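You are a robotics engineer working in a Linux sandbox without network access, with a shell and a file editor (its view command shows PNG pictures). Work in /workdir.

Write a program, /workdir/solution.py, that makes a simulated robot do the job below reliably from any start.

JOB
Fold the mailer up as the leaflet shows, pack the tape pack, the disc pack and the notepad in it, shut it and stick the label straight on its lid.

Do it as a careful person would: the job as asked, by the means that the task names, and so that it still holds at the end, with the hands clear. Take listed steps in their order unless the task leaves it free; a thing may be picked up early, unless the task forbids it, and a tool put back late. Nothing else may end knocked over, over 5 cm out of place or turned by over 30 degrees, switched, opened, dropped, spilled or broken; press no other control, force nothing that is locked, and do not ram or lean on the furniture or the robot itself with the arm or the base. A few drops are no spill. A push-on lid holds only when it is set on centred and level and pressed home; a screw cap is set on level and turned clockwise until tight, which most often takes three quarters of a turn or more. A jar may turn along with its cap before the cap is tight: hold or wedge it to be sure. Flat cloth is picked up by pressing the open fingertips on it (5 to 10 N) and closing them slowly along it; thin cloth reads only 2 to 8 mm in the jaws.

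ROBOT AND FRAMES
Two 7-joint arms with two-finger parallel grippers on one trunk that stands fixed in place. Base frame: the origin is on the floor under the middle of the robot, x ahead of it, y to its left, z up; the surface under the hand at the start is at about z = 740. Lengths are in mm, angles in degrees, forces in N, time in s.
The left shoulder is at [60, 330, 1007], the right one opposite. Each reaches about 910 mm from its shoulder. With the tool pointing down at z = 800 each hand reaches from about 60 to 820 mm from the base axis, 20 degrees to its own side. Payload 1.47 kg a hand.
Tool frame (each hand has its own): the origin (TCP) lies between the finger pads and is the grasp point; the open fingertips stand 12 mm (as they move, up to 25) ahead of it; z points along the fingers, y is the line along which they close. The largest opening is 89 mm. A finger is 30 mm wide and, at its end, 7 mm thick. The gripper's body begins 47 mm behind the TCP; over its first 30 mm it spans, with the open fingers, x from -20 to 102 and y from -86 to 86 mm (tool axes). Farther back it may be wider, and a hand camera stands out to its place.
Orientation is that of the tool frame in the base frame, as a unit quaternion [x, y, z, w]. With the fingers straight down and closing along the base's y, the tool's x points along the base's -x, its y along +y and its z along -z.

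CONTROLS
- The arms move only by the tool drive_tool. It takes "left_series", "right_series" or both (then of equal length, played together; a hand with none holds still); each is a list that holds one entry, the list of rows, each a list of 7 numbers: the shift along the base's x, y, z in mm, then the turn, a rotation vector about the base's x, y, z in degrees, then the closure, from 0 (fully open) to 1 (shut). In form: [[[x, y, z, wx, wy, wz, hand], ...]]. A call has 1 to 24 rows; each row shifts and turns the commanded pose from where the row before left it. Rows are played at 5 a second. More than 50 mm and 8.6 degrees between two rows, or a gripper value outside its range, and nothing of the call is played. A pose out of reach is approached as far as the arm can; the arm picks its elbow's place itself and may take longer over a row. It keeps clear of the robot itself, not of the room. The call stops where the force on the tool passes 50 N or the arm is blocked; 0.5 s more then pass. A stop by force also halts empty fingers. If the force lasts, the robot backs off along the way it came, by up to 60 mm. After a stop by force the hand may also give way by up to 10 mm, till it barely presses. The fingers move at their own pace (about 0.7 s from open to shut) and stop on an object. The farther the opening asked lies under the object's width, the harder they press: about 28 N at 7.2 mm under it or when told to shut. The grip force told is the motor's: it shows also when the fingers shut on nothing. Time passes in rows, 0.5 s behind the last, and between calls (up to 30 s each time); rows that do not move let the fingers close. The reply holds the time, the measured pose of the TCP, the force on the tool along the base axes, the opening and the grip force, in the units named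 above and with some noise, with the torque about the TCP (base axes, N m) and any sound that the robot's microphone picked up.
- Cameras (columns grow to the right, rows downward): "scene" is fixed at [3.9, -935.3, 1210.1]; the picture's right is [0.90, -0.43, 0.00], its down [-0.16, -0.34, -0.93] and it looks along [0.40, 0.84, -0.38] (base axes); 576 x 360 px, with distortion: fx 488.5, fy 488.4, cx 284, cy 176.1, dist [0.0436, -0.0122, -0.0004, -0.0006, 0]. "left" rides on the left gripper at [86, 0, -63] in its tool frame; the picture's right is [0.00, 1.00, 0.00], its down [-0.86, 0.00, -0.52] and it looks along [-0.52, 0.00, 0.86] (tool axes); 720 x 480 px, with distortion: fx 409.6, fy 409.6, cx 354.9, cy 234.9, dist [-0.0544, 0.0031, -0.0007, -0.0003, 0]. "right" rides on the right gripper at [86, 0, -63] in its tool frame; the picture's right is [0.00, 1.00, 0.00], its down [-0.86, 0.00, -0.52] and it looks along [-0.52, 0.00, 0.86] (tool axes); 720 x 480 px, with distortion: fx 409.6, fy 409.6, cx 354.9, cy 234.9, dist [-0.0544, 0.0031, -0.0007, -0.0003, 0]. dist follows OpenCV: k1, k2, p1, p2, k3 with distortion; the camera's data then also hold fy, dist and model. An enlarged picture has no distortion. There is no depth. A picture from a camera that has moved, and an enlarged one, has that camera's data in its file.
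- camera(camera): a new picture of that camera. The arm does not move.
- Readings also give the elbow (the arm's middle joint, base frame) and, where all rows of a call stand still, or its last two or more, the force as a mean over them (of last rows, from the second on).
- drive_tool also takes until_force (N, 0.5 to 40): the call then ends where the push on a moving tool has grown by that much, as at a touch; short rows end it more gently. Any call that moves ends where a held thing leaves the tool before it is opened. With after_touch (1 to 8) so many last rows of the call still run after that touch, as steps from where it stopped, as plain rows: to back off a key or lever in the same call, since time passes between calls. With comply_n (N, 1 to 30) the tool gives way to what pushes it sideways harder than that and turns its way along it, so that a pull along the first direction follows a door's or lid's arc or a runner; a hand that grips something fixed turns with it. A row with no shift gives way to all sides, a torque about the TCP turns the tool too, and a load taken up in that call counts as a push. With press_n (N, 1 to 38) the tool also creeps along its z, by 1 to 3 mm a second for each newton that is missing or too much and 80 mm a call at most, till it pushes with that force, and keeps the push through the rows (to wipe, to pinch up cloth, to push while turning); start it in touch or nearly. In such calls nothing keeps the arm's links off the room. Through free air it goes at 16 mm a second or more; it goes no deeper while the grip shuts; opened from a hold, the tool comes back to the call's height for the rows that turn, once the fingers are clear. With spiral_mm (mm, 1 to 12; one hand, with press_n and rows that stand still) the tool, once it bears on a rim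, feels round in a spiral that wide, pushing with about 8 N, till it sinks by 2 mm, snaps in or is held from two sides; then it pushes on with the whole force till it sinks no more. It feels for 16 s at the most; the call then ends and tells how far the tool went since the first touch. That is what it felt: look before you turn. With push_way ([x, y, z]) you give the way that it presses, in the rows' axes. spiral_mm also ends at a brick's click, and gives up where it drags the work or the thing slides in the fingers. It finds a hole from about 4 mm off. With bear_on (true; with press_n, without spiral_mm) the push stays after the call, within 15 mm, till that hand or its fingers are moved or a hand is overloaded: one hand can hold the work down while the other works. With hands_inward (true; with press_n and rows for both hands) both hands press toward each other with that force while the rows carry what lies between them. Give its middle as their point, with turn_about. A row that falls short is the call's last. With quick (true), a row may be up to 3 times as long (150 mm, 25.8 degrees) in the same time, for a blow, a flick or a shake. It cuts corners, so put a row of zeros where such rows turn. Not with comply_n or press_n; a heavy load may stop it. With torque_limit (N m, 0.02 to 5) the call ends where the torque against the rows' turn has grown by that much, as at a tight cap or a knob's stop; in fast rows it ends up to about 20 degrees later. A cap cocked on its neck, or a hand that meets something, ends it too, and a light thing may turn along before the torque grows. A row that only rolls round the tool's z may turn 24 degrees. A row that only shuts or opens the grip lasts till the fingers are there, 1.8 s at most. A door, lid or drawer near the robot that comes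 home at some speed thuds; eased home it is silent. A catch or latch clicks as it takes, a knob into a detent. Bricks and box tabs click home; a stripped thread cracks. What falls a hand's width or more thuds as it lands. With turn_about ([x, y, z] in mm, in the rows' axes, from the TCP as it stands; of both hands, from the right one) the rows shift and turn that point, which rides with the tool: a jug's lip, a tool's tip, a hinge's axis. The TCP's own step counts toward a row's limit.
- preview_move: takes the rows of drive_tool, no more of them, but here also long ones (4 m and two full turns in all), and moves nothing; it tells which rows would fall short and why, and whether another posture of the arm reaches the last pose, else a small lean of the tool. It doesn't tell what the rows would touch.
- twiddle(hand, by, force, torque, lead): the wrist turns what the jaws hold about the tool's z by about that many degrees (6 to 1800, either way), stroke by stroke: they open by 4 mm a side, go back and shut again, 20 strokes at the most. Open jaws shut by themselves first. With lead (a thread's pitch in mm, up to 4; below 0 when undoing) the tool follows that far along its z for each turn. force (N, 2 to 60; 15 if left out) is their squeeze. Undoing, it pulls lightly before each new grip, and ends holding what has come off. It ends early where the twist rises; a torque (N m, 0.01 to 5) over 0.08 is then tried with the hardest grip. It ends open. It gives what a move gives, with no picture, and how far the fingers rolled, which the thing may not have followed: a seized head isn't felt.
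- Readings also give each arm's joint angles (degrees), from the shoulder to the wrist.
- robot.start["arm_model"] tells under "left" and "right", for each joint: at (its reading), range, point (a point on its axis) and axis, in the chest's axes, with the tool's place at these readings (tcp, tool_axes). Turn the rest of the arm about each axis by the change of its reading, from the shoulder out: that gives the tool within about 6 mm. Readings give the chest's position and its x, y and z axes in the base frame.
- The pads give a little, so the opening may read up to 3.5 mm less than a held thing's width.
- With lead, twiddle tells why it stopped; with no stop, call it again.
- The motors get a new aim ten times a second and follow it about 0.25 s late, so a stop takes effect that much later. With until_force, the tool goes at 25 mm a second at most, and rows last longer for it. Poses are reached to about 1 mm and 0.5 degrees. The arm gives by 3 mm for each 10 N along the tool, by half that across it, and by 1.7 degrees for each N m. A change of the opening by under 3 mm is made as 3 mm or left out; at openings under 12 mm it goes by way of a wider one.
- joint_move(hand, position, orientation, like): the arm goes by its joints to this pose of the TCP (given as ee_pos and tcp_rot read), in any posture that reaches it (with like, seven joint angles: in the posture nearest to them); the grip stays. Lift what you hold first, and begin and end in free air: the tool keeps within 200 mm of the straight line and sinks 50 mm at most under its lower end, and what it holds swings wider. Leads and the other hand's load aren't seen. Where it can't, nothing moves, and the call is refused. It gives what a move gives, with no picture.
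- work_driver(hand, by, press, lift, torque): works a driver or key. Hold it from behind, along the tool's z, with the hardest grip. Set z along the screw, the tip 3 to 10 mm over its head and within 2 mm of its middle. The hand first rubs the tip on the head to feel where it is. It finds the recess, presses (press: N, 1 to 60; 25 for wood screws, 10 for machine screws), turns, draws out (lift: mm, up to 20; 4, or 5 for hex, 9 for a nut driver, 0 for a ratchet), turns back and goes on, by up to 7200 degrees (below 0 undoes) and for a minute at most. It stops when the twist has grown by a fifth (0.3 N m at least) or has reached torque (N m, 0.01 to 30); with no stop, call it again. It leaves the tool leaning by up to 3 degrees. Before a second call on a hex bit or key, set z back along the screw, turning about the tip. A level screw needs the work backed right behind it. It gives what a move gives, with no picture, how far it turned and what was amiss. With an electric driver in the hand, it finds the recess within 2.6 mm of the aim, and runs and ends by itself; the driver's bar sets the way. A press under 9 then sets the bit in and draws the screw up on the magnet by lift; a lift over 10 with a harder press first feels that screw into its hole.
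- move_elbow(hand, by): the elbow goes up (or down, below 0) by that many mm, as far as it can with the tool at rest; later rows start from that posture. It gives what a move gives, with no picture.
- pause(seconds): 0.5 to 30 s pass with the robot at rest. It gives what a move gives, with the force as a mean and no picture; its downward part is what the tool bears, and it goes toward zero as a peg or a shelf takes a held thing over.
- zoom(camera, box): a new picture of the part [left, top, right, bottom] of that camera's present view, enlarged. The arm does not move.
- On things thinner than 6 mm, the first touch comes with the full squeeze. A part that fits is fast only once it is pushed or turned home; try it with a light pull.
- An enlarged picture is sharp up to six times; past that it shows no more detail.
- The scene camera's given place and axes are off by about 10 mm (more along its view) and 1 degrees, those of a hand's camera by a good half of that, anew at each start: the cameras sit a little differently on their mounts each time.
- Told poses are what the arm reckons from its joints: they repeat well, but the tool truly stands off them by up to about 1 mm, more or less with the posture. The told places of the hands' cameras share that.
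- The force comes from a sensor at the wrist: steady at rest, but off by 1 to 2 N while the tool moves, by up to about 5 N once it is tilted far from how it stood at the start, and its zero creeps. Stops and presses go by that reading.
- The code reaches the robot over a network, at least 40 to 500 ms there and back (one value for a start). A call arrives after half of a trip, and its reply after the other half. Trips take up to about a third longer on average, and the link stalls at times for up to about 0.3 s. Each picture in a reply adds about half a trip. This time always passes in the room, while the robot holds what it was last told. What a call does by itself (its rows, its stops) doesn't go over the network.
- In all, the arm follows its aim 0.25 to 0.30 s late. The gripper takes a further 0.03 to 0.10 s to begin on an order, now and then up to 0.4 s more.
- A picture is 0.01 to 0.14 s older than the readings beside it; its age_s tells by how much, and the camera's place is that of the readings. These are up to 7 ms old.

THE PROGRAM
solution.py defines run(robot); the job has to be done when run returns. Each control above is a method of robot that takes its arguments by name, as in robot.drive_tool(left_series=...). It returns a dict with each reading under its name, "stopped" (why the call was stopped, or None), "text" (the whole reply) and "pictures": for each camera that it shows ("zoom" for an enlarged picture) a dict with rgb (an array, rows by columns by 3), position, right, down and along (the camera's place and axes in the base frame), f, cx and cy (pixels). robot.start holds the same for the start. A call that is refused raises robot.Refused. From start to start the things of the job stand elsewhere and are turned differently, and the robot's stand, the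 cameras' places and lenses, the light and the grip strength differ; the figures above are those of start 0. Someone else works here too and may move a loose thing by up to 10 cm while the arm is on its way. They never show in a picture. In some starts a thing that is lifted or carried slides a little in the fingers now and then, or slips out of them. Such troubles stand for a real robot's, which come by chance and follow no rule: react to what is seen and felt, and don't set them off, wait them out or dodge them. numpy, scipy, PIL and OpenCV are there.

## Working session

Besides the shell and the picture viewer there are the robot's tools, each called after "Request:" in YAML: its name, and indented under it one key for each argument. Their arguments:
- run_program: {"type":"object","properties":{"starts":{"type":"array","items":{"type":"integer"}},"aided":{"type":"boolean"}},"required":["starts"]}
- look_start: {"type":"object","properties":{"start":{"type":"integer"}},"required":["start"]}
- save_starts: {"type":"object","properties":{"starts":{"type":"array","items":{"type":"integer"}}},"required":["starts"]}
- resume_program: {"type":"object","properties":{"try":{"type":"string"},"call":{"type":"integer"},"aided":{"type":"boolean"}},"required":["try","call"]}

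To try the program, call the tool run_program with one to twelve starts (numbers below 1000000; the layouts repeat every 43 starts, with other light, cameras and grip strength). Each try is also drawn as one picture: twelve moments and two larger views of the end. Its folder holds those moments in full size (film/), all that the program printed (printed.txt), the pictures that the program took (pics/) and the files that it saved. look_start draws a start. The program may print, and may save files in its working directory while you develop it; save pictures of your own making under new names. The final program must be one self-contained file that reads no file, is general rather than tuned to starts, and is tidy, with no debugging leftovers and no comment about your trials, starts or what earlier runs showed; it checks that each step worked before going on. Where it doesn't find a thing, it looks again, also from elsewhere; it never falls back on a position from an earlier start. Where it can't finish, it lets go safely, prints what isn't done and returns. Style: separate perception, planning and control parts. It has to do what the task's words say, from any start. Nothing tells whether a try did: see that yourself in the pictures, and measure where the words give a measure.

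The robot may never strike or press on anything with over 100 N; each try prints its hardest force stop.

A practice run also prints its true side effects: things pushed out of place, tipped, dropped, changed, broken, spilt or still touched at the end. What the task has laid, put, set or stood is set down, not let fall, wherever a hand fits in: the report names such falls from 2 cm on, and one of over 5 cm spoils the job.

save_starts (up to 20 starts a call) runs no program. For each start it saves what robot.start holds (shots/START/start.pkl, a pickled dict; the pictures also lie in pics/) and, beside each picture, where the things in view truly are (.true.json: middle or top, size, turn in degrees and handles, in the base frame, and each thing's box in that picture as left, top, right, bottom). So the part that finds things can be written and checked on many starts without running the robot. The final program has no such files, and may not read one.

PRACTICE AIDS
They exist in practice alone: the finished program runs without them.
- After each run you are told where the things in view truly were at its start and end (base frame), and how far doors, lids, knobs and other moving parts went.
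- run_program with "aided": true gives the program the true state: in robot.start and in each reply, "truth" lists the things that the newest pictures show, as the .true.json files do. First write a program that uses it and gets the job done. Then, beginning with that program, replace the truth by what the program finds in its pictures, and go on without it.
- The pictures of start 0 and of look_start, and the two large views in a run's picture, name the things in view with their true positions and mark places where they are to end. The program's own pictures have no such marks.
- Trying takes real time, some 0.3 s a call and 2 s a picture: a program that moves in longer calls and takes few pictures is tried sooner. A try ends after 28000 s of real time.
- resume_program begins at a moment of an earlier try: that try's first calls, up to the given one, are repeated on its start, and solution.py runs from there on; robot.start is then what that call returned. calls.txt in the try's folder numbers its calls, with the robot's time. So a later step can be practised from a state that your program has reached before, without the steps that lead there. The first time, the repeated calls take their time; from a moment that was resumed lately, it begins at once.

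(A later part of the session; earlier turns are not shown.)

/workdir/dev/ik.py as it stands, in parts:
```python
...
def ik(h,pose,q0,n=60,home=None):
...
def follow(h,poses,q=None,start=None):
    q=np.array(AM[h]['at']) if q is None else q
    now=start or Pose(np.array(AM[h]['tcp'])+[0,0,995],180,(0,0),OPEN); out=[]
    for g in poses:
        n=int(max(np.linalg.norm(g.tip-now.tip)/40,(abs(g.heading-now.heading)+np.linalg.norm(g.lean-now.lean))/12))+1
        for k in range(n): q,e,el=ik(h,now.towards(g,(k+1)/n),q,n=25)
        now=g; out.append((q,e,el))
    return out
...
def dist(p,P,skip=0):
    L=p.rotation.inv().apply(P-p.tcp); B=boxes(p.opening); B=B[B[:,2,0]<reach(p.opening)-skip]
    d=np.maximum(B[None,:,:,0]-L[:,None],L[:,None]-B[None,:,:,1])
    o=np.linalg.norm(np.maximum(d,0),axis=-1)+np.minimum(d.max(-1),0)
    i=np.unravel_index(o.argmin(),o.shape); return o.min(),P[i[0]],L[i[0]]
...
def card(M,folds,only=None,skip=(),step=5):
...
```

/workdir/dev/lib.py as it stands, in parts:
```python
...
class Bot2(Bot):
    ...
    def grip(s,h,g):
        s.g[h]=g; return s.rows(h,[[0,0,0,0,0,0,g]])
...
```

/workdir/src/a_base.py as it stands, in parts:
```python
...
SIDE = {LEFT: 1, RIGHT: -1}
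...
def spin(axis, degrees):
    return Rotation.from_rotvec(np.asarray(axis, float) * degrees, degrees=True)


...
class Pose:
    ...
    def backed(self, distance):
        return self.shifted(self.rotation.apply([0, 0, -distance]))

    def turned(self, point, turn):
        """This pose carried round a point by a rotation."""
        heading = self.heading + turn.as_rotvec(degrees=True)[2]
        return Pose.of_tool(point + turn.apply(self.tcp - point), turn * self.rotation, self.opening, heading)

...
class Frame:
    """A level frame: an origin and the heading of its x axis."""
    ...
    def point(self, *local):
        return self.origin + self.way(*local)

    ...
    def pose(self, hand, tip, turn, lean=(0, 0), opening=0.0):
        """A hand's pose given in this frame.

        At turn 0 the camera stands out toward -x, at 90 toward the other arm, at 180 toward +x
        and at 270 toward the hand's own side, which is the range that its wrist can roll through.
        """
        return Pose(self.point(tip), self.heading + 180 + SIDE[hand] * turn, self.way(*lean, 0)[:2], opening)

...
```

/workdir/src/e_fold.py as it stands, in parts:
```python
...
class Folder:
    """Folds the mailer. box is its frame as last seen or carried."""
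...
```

Request:
resume_program:
  try: "runs/034_start5"
  call: 115
  aided: true

```text
start 5: the program ran to its end; ended at 279 s after 20 calls; force stops 0; side effects: parcel right side is still touched; parcel right inner is still touched; parcel left side is still touched; parcel left inner is still touched; picture: runs/035_start5/film.png
truly, at the start (base frame, mm): mailer middle [486.0, -121.0, 741.0], turned -93.0 degrees; tape pack middle [420.0, 291.0, 756.0], turned -91.0 degrees; mailer inside top [490.0, -121.0, 743.0], turned -93.0 degrees; disc pack middle [520.0, 284.0, 756.0], turned -98.0 degrees; notepad middle [620.0, 277.0, 756.0], turned -89.0 degrees; label middle [393.0, -451.0, 815.0], turned -116.0 degrees; mailer right front ear middle [382.0, -243.0, 741.0], turned to -0.0 degrees (shut 90.0, open 0.0); mailer front wall middle [388.0, -115.0, 741.0], turned to 0.0 degrees (shut 90.0, open 0.0); mailer right outer wall middle [477.0, -261.0, 741.0], turned to 0.0 degrees (shut 90.0, open 0.0); mailer right wall top middle [475.0, -300.0, 741.0], turned to 0.0 degrees (shut 90.0, open 0.0); mailer right inner wall middle [473.0, -340.0, 741.0], turned to 0.0 degrees (shut 90.0, open 0.0); mailer right back ear middle [575.0, -254.0, 741.0], turned to 0.0 degrees (shut 90.0, open 0.0); mailer back wall middle [584.0, -127.0, 741.0], turned to -0.0 degrees (shut 90.0, open 0.0); mailer left front ear middle [397.0, 12.0, 741.0], turned to -0.0 degrees (shut 90.0, open 0.0); goods board middle [520.0, 284.0, 744.0], turned -94.0 degrees; mailer left inner wall middle [498.0, 98.0, 741.0], turned to 0.0 degrees (shut 90.0, open 0.0)
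truly, at the end (base frame, mm): mailer middle [440.0, 19.0, 745.0], turned -90.0 degrees; disc pack middle [520.0, 284.0, 756.0], turned -98.0 degrees; notepad middle [620.0, 277.0, 756.0], turned -89.0 degrees; label middle [393.0, -451.0, 815.0], turned -116.0 degrees; mailer right outer wall middle [441.0, -83.0, 784.0], turned to 89.7 degrees (shut 90.0, open 0.0); mailer right inner wall middle [441.0, -77.0, 783.0], turned to 87.3 degrees (shut 90.0, open 0.0); mailer left inner wall middle [440.0, 117.0, 779.0], turned to 87.3 degrees (shut 90.0, open 0.0); mailer left outer wall middle [440.0, 123.0, 779.0], turned to 90.3 degrees (shut 90.0, open 0.0); mailer right front ear middle [406.0, -80.0, 782.0], turned to 89.5 degrees (shut 90.0, open 0.0); mailer left front ear middle [406.0, 120.0, 778.0], turned to 89.9 degrees (shut 90.0, open 0.0); mailer left wall top middle [440.0, 120.0, 815.0], turned to 93.0 degrees (shut 90.0, open 0.0); mailer right wall top middle [441.0, -79.0, 820.0], turned to 93.1 degrees (shut 90.0, open 0.0); mailer left back ear middle [474.0, 120.0, 778.0], turned to 89.9 degrees (shut 90.0, open 0.0); mailer front wall middle [378.0, 20.0, 781.0], turned to 89.2 degrees (shut 90.0, open 0.0); mailer left lid wing middle [502.0, 142.0, 875.0], turned to 1.4 degrees (shut 90.0, open 0.0); mailer back wall middle [502.0, 20.0, 781.0], turned to 89.8 degrees (shut 90.0, open 0.0)
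truly, parts that move: mailer right front ear turns from 90 (shut) to 0 (open) degrees: -0 at the start, -0 to 89.8 on the way, 89.5 at the end; mailer front wall turns from 90 (shut) to 0 (open) degrees: 0 at the start, 0 to 89.2 on the way, 89.2 at the end; mailer right outer wall turns from 90 (shut) to 0 (open) degrees: 0 at the start, 0 to 90.2 on the way, 89.7 at the end; mailer right wall top turns from 90 (shut) to 0 (open) degrees: 0 at the start, 0 to 98.3 on the way, 93.1 at the end; mailer right inner wall turns from 90 (shut) to 0 (open) degrees: 0 at the start, 0 to 107.6 on the way, 87.3 at the end; mailer right back ear turns from 90 (shut) to 0 (open) degrees: 0 at the start, 0 to 89.8 on the way, 89.6 at the end; mailer back wall turns from 90 (shut) to 0 (open) degrees: -0 at the start, -0 to 90.9 on the way, 89.8 at the end; mailer left front ear turns from 90 (shut) to 0 (open) degrees: -0 at the start, -0 to 90 on the way, 89.9 at the end
116 run L(-3,100,20)F(-1,1,4)w10 B=91 F=88 lBE=90 lFE=90 lIW=87 lLW?1 lOW=90 lWT=93 rBE=84 rFE?82 M(0,0,2) 0 t0
117 leave_win R(66,-119,135)F(1,3,2)w50  M(0,-1,2) 0 t0
118 leave_win R(67,-176,176)F(1,2,3)w50  M(0,-1,2) 0 t0
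119 carry L(-11,224,20)F(1,-1,3)w10 rBE?84 rFE=82 M(-5,124,2) 2 t0
CK carried 119
120 raise_sid R(-27,-279,137)F(1,2,2)w2 rFE?82 M(0,0,2) 0 t0
121 raise_sid R(-30,-279,136)F(1,1,2)w0  M(0,0,2) 0 t0
122 raise_sid L(-3,104,20)F(0,0,1)w10  M(0,2,17) 0 t9
123 raise_sid R(-32,-239,15)F(1,2,2)w0  M(1,2,17) 0 t9
124 raise_sid L(-3,99,20)F(0,1,3)w10 rIW=5 rOW=11 rWT=6 M(0,-1,3) 0 t1
125 raise_sid R(-8,-118,127)F(1,1,2)w0 B?91 F?88 rFE=89 rIW=7 rOW=82 rWT=8 M(0,-1,3) 0 t1
126 snap raised B?91 F?88 lBE=90 lFE=90 lIW=87 lLW?1 lOW=90 lWT=93 rBE?84 rFE=89 rIW=7 rOW=82 rWT=7
CK raised 126
127 roll_side R(-4,-80,77)F(0,1,2)w64 rBE=89 rIW=10 rOW=87 rWT=83 M(0,-1,2) 0 t0
128 roll_side R(-3,-80,40)F(1,3,2)w55 rBE=90 rIW=32 rOW=89 rWT=98 M(0,-1,2) 0 t0
129 roll_side R(-3,-92,19)F(1,3,3)w28 rFE=90 rIW=64 M(0,-1,2) 0 t0
   J [48, 8, -18, 146, -12, 15, -137] [48, 12, -12, 140, -14, 18, -130]
130 lock_side R(-3,-101,20)F(0,1,6)w10 rIW=108 rOW=90 rWT=72 M(0,-1,1) 0 t0
   >> 131 heard: click, click
131 lock_side R(-3,-100,10)F(-10,-4,31)w10 rIW=87 rWT=92 M(0,0,1) 0 t0
   >> 132 stopped in row 2 (right hand): the held thing left the tool; the commanded pose is now the measured one
132 lock_side R(-4,-101,11)F(0,1,2)w10 rWT=93 M(0,-1,2) 0 t0
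133 lock_side R(-4,-101,22)F(0,0,-3)w11  M(0,-2,7) 0 t3
134 lock_side R(-3,-100,18)F(-1,-1,-2)w10  M(0,-1,5) 0 t1
135 snap locked B?91 F?88 lBE=90 lFE=90 lIW=87 lLW?1 lOW=90 lWT=93 rBE=90 rFE=90 rIW=87 rOW=90 rWT=93
CK locked 135
```

```bash
cd /workdir; python3 -c "
import cv2
im=cv2.imread('v/grip.png'); print(im.shape)
h=im.shape[0]//2;w=im.shape[1]//3
import numpy as np
cv2.imwrite('v/m.png',np.hstack([im[h:,:w],im[:h,:w],im[:h,2*w:]])[150:])"
```

```text
(1188, 1650, 3)
```

View /workdir/v/m.png

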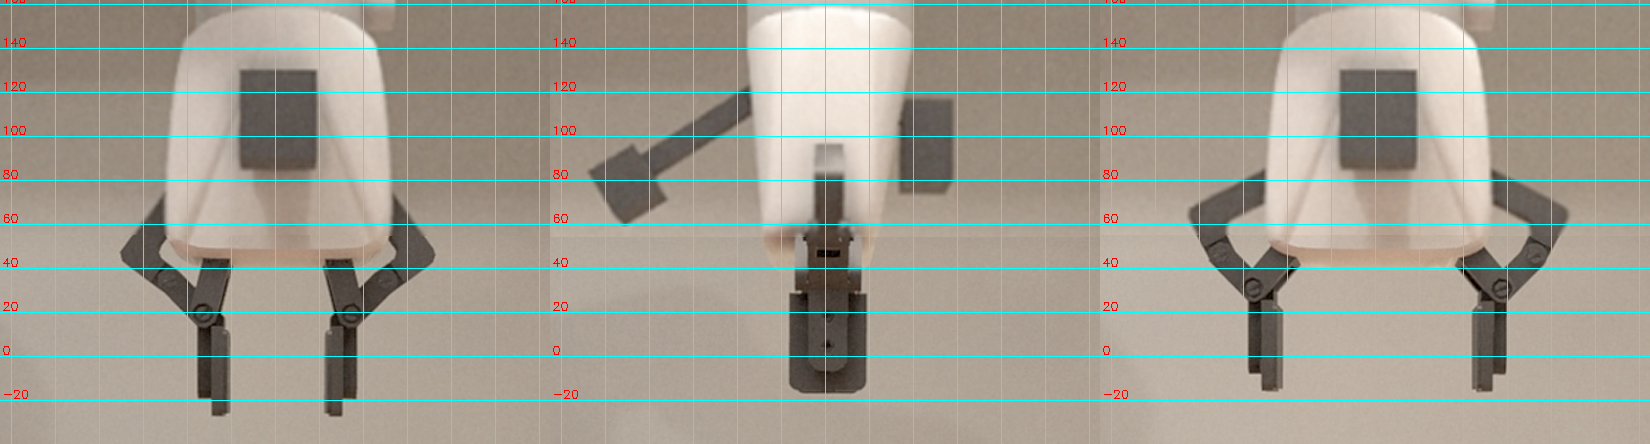

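```bash
cd /workdir
cat > dev/t1.py <<'E'
exec(open('/workdir/dev/ik.py').read())
exec(open('/workdir/src/e_fold.py').read())
for bx,by in ((440,-70),(480,-70),(440,-140)):
  M=Frame((bx,by,740),0); f=Folder(None,M)
  for h in SIDE:
   for lean in (60,72,85):
    s=SIDE[h]; up=M.pose(h,(61.5,s*64,228),270,(0,s*lean))
    ps=[up.turned(M.point(61.5,0,194),spin((0,-1,0),t)) for t in (0,25,50,75,90,105)]
    r=follow(h,[up.backed(60)]+ps)
    d=[int(dist(p,card(M,{'back':90,'flap':t},only=['lid',h+' wing']))[0]) for p,t in zip(ps,(0,25,50,75,90,105))]
    print(bx,by,h,lean,[int(e) for q,e,el in r],r[1][0],r[-1][0],d)
E
python3 dev/t1.py
```

```text
440 -70 left 60 [0, 0, 0, 0, 0, 0, 0] [ 22.   5.  -4. 124.  75.  59.  60.] [ 23.  14.  -2. 152. 140.  87. -94.] [21, 21, 21, 21, 21, 19]
440 -70 left 72 [0, 0, 0, 0, 0, 0, 0] [ 23.   9. -10. 126.  87.  69.  48.] [ 24.  16.  -9. 145. 123.  87. -87.] [16, 15, 12, 13, 18, 15]
440 -70 left 85 [0, 0, 0, 0, 0, 0, 0] [ 24.  16. -15. 127.  97.  83.  38.] [ 25.  20. -15. 136. 107.  89. -80.] [-1, -1, 11, 14, 8, 1]
440 -70 right 60 [0, 0, 0, 0, 0, 0, 0] [ 52.   4. -55. 126.  67.  76.  53.] [ 57.  26. -63. 157. 123. 113. -83.] [21, 21, 21, 21, 21, 18]
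440 -70 right 72 [0, 0, 0, 0, 0, 0, 0] [ 54.  18. -66. 126.  81.  96.  43.] [ 48.  29. -59. 147. 109. 114. -82.] [16, 15, 12, 13, 18, 15]
440 -70 right 85 [0, 0, 0, 0, 0, 0, 0] [ 113.  -31. -117.  128.   64.   70.   44.] [ 104.  -46. -111.  138.   61.   58.  -71.] [-1, -1, 11, 14, 8, 0]
480 -70 left 60 [0, 0, 0, 0, 0, 0, 0] [ 23.  12.  -8. 115.  74.  62.  61.] [ 25.  18.  -6. 145. 139.  86. -90.] [21, 21, 21, 21, 21, 19]
480 -70 left 72 [0, 0, 0, 0, 0, 0, 0] [ 23.  16. -12. 117.  87.  72.  50.] [ 24.  21. -11. 138. 122.  86. -84.] [16, 15, 12, 13, 18, 15]
480 -70 left 85 [0, 0, 0, 0, 0, 0, 0] [ 23.  22. -15. 118.  97.  85.  41.] [ 24.  25. -16. 128. 107.  90. -77.] [-1, -1, 11, 14, 8, 1]
480 -70 right 60 [0, 0, 0, 0, 0, 0, 0] [ 52.  18. -60. 117.  74.  86.  52.] [ 52.  30. -58. 150. 127. 112. -79.] [21, 21, 21, 21, 21, 18]
480 -70 right 72 [0, 0, 0, 0, 0, 0, 0] [ 47.  27. -62. 118.  87. 102.  44.] [ 43.  33. -55. 140. 112. 114. -78.] [16, 15, 12, 13, 18, 15]
480 -70 right 85 [0, 0, 0, 0, 0, 0, 0] [ 120.  -36. -121.  120.   60.   68.   47.] [ 108.  -52. -112.  131.   57.   55.  -66.] [-1, -1, 11, 14, 8, 0]
440 -140 left 60 [0, 0, 0, 0, 0, 0, 0] [ 27.  10.   0. 119.  79.  52.  63.] [ 31.  18.   1. 145. 151.  82. -95.] [21, 21, 21, 21, 21, 19]
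440 -140 left 72 [0, 0, 0, 0, 0, 0, 0] [ 28.  13.  -5. 121.  93.  62.  49.] [ 31.  19.  -5. 140. 133.  81. -88.] [16, 15, 12, 13, 18, 15]
440 -140 left 85 [0, 0, 0, 0, 0, 0, 0] [ 28.  19.  -9. 123. 104.  76.  39.] [ 32.  22. -11. 132. 116.  83. -79.] [-1, -1, 11, 14, 8, 1]
440 -140 right 60 [0, 0, 0, 0, 0, 0, 0] [ 48.   9. -63. 123.  64.  87.  48.] [  87.  -40. -111.  152.   83.   62.  -90.] [21, 21, 21, 21, 21, 18]
440 -140 right 72 [0, 0, 0, 0, 0, 0, 0] [ 44.  24. -68. 122.  78. 108.  39.] [ 33.  31. -57. 143.  98. 120. -84.] [16, 15, 12, 13, 18, 15]
440 -140 right 85 [0, 0, 0, 0, 0, 0, 0] [ 107.  -32. -120.  124.   56.   77.   46.] [  94.  -49. -112.  135.   49.   63.  -64.] [-1, -1, 11, 14, 8, 0]
```

```bash
cd /workdir; ls; wc -l src/* dev/*
```

```text
dev
pics
runs
shots
solution.py
src
start0
v
    133 src/a_base.py
     51 src/b_card.py
    128 src/d_control.py
    199 src/e_fold.py
      0 dev/__pycache__
      6 dev/build.py
     27 dev/drv.py
      9 dev/exp.py
     16 dev/geo.py
     22 dev/grip.py
     46 dev/hooks.py
     62 dev/ik.py
     25 dev/layouts.py
    111 dev/lib.py
      9 dev/mont.py
     27 dev/rect.py
     11 dev/t1.py
      9 dev/truth.py
    891 totalwc: dev/__pycache__: Is a directory
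```

```bash
cd /workdir; cat src/a_base.py src/b_card.py src/d_control.py
```

```text
import re

import cv2
import numpy as np
from scipy.spatial.transform import Rotation

# ---------------------------------------------------------------- geometry

LEFT, RIGHT = "left", "right"
SIDE = {LEFT: 1, RIGHT: -1}
OTHER = {LEFT: RIGHT, RIGHT: LEFT}
OPEN = 88.8
POINT_DOWN = Rotation.from_quat([0, 1, 0, 0])


class Failure(Exception):
    """A step did not work and cannot be put right."""


def vec(*values):
    return np.array(values, float)


def sin(degrees):
    return np.sin(np.radians(degrees))


def cos(degrees):
    return np.cos(np.radians(degrees))


def wrap(degrees, period=360):
    return (degrees + period / 2) % period - period / 2


def spin(axis, degrees):
    return Rotation.from_rotvec(np.asarray(axis, float) * degrees, degrees=True)


def about_z(degrees):
    return spin((0, 0, 1), degrees)


def steps(first, last, step):
    """Evenly spaced values from first to last, at most step apart."""
    return np.linspace(first, last, int(np.ceil(abs(last - first) / step)) + 1)


def reach(opening):
    """How far the fingertips stand ahead of the TCP at this opening."""
    return float(np.interp(opening, [0, 8.4, 22, 33, 44, 56, 67, 78, OPEN],
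                           [24.7, 25.5, 25.5, 25.1, 24.1, 22.3, 19.8, 16.6, 12.5]))


class Pose:
    """A hand's pose in the base frame.

    tip lies midway between the fingertips, heading is the side that the camera stands out to,
    and lean is a level vector: the way the wrist leans off the vertical, in degrees.
    """

    def __init__(self, tip, heading, lean=(0, 0), opening=0.0):
        self.tip = np.array(tip, float)
        self.heading = float(heading)
        self.lean = np.array(lean, float)
        self.opening = float(opening)

    @classmethod
    def of_tool(cls, tcp, rotation, opening, near):
        """The pose of a tool frame, with its heading within half a turn of near."""
        back = -rotation.apply([0, 0, 1])
        level = max(np.hypot(back[0], back[1]), 1e-9)
        lean = back[:2] / level * np.degrees(np.arctan2(level, back[2]))
        camera = (spin((-lean[1], lean[0], 0), 1).inv() * rotation).apply([1, 0, 0])
        heading = near + wrap(np.degrees(np.arctan2(camera[1], camera[0])) - near)
        return cls(tcp - back * reach(opening), heading, lean, opening)

    @property
    def rotation(self):
        return spin((-self.lean[1], self.lean[0], 0), 1) * about_z(self.heading + 180) * POINT_DOWN

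    @property
    def tcp(self):
        return self.tip - self.rotation.apply([0, 0, reach(self.opening)])

    def but(self, **changes):
        return Pose(**{**vars(self), **changes})

    def shifted(self, *shift):
        return self.but(tip=self.tip + np.ravel(shift))

    def backed(self, distance):
        return self.shifted(self.rotation.apply([0, 0, -distance]))

    def turned(self, point, turn):
        """This pose carried round a point by a rotation."""
        heading = self.heading + turn.as_rotvec(degrees=True)[2]
        return Pose.of_tool(point + turn.apply(self.tcp - point), turn * self.rotation, self.opening, heading)

    def towards(self, other, part):
        return Pose(*(mine + (theirs - mine) * part
                      for mine, theirs in zip(vars(self).values(), vars(other).values())))


class Frame:
    """A level frame: an origin and the heading of its x axis."""

    def __init__(self, origin, heading):
        self.origin = np.array(origin, float)
        self.heading = float(heading)

    def way(self, *local):
        return about_z(self.heading).apply(np.ravel(local))

    def point(self, *local):
        return self.origin + self.way(*local)

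    def local(self, points):
        return about_z(-self.heading).apply(np.asarray(points, float) - self.origin)

    def pose(self, hand, tip, turn, lean=(0, 0), opening=0.0):
        """A hand's pose given in this frame.

        At turn 0 the camera stands out toward -x, at 90 toward the other arm, at 180 toward +x
        and at 270 toward the hand's own side, which is the range that its wrist can roll through.
        """
        return Pose(self.point(tip), self.heading + 180 + SIDE[hand] * turn, self.way(*lean, 0)[:2], opening)

    def pad_pose(self, hand, point, facing, turn, lean=(0, 0), opening=OPEN):
        """A pose with the tip of one pad at a point: the pad whose face looks along facing."""
        pose = self.pose(hand, point, turn, lean, opening)
        across = pose.rotation.apply([0, 1, 0])
        return pose.shifted(across * np.sign(across @ self.way(facing)) * opening / 2)


# ---------------------------------------------------------------- the mailer's shape
# Its frame lies on the table under the middle of the base, with x toward the lid and y to the left.

TABLE = 740.0
CARD = 3.0
HALF_DEPTH, HALF_WIDTH, WALL = 61.5, 103.2, 73.0
LID, FLAP, SIDE_PANEL = 119.5, 65.0, 150.0


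def mirrored(half):
    return half + [(x, -y) for x, y in reversed(half)]


def make_panels():
    """For each panel: its parent, a point on its crease, the crease's axis and its flat outline."""
    panels = {
        "base": (None, (0, 0), (0, 0), mirrored([(-61.5, 103.2), (61.5, 103.2)])),
        "front": ("base", (-61.5, 0), (0, 1),
                  mirrored([(-61.5, 100), (-134.5, 100), (-134.5, 11), (-127, 8), (-123.5, 0)])),
        "back": ("base", (61.5, 0), (0, -1), mirrored([(61.5, 100), (134.7, 100)])),
        "lid": ("back", (134.7, 0), (0, -1), mirrored([(134.7, 92), (254, 92)])),
        "flap": ("lid", (254, 0), (0, -1), mirrored([(254, 86.5), (299, 86.5), (313, 81), (319, 66.5)])),
    }
    ear = [(64.5, 100), (64.5, 152), (68.5, 156), (116, 156), (129.5, 131), (132, 100)]
    wing = [(136.5, 92), (137, 100), (140.5, 110), (146, 120), (154, 130), (165, 140), (186.5, 155), (223, 155), (246, 92)]
    for name, side in SIDE.items():
        for part, parent, crease, outline in (
                ("front ear", "front", 100, [(-x, y) for x, y in ear]),
                ("back ear", "back", 100, ear),
                ("wing", "lid", 92, wing),
                ("outer", "base", 103.2, [(-62.5, 103.2), (-62.5, 176.2), (62.5, 176.2), (62.5, 103.2)]),
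                ("top", f"{name} outer", 176.2, [(-58.5, 176.2), (-58.5, 183.1), (58.5, 183.1), (58.5, 176.2)]),
                ("inner", f"{name} top", 183.1, [(-58.5, 183.1), (-55.5, 253), (55.5, 253), (58.5, 183.1)])):
            panels[f"{name} {part}"] = (parent, (0, side * crease), (side, 0), [(x, side * y) for x, y in outline])
    return panels


PANELS = make_panels()


def placements(folds):
    """For each panel the rotation matrix and shift that take it from flat to the given fold angles."""
    placed = {None: (np.eye(3), np.zeros(3))}
    for name, (parent, crease, axis, _) in PANELS.items():
        turn, shift = placed[parent]
        fold = cv2.Rodrigues(vec(*axis, 0) * np.radians(folds.get(name, 0)))[0]
        pivot = vec(*crease, CARD / 2)
        placed[name] = turn @ fold, shift + turn @ (pivot - fold @ pivot)
    return placed

# ---------------------------------------------------------------- control: the arms

class Arms:
    """Moves the two hands through poses and keeps track of what they were last told."""

    ROW_TIME = 0.2
    ROWS_A_CALL = 24
    UNLOADED = 2.5
    GIVE = 0.6

    def __init__(self, robot):
        self.robot = robot
        self.reading = robot.start
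        self.bearing = {}
        self.unplayed = {}
        self.aim = {hand: Pose((0, 0, 0), 180, opening=OPEN) for hand in SIDE}
        for hand in SIDE:
            self.aim[hand] = self.measured(hand)

    def call(self, control, **arguments):
        reply = getattr(self.robot, control)(**arguments)
        if "left_ee_pos" in reply:
            self.reading = reply
        return reply

    def measured(self, hand):
        aim = self.aim[hand]
        return Pose.of_tool(np.array(self.reading[hand + "_ee_pos"]),
                            Rotation.from_quat(self.reading[hand + "_tcp_rot"]), aim.opening, aim.heading)

    def force(self, hand):
        return np.array(self.reading[hand + "_wrist_force"])

    def width(self, hand):
        return self.reading[hand + "_grip_width"]

    def rows(self, paths, speed):
        """The poses that each hand passes through, row by row."""
        now = {hand: self.aim[hand] for hand in paths}
        series = {hand: [] for hand in paths}
        for index in range(max(map(len, paths.values()))):
            goal = {hand: path[min(index, len(path) - 1)] for hand, path in paths.items()}
            count = 1
            for hand in paths:
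                a, b = now[hand], goal[hand]
                turn = abs(b.heading - a.heading) + np.linalg.norm(b.lean - a.lean)
                length = np.linalg.norm(b.tip - a.tip) / (speed * self.ROW_TIME)
                count = max(count, length, turn / 8, abs(b.opening - a.opening) / 25)
            count = int(np.ceil(count - 1e-6))
            for hand in paths:
                series[hand] += [now[hand].towards(goal[hand], (k + 1) / count) for k in range(count)]
            now = goal
        return series

    @staticmethod
    def row(before, after):
        turn = (after.rotation * before.rotation.inv()).as_rotvec(degrees=True)
        closure = np.clip(1 - after.opening / OPEN, 0, 1)
        return [float(value) for value in (*(after.tcp - before.tcp), *turn, closure)]

    def drive(self, paths, speed=180, **options):
        """Play one path for each given hand. Returns why it was stopped, or None."""
        for hand in paths:
            if np.linalg.norm(self.force(hand)) < self.UNLOADED:
                self.aim[hand] = self.measured(hand)
        series = self.rows(paths, speed)
        for first in range(0, len(next(iter(series.values()))), self.ROWS_A_CALL):
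            arguments = {}
            for hand, poses in series.items():
                poses = [self.aim[hand]] + poses[first:first + self.ROWS_A_CALL]
                arguments[hand + "_series"] = [[self.row(a, b) for a, b in zip(poses, poses[1:])]]
                self.aim[hand] = poses[-1]
            stopped = self.call("drive_tool", **arguments, **options)["stopped"]
            if stopped or options:
                for hand in series:
                    self.aim[hand] = self.measured(hand)
            if stopped:
                row = re.search(r"in row (\d+)", stopped)
                played = first + int(row.group(1)) - 1 if row else first
                self.unplayed = {hand: poses[min(played, len(poses) - 1):] for hand, poses in series.items()}
                return stopped
        return None

    def move(self, hand, *poses, speed=180):
        self.move_both({hand: poses}, speed)

    def move_both(self, paths, speed=180):
        """Play the paths to their ends. Card that springs off the pads stops a call, but does no harm."""
        stopped = self.drive(paths, speed)
        for _ in range(4):
            if not stopped or "left the tool" not in stopped:
                break
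            stopped = self.drive(self.unplayed, speed)
        if stopped:
            raise Failure("a move was " + stopped)

    def shift(self, hand, *shift, speed=180):
        self.move(hand, self.aim[hand].shifted(*shift), speed=speed)

    def wait(self, seconds):
        self.call("pause", seconds=seconds)

    def jaws(self, hand, opening):
        """Open or shut the fingers with the wrist at rest. Returns the width that they came to."""
        aim = self.aim[hand]
        after = Pose.of_tool(aim.tcp, aim.rotation, opening, aim.heading)
        self.call("drive_tool", **{hand + "_series": [[self.row(after, after)]]})
        self.aim[hand] = after
        return self.width(hand)

    def touch(self, hand, shift, force=2.0, speed=12):
        """Go along a shift until something is felt. Returns whether it was."""
        return self.drive({hand: [self.aim[hand].shifted(shift)]}, speed, until_force=force) is not None

    def press(self, hand, poses, way, force, speed=20, **options):
        """Go through poses while pushing along way."""
        way = [float(value) for value in np.asarray(way) / np.linalg.norm(way)]
        return self.drive({hand: poses}, speed, press_n=force, push_way=way, **options)

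    def bear(self, hand, force, way=(0, 0, -1)):
        """Push, and keep pushing until this hand is moved again."""
        self.press(hand, [self.aim[hand]] * 4, way, force, bear_on=True)
        self.bearing[hand] = np.asarray(way) / np.linalg.norm(way) * (force * self.GIVE + 20)

    def ease_off(self, hand):
        """End a push by going back the way it came, so that the hand drags nothing along."""
        self.shift(hand, -self.bearing.pop(hand), speed=50)
```

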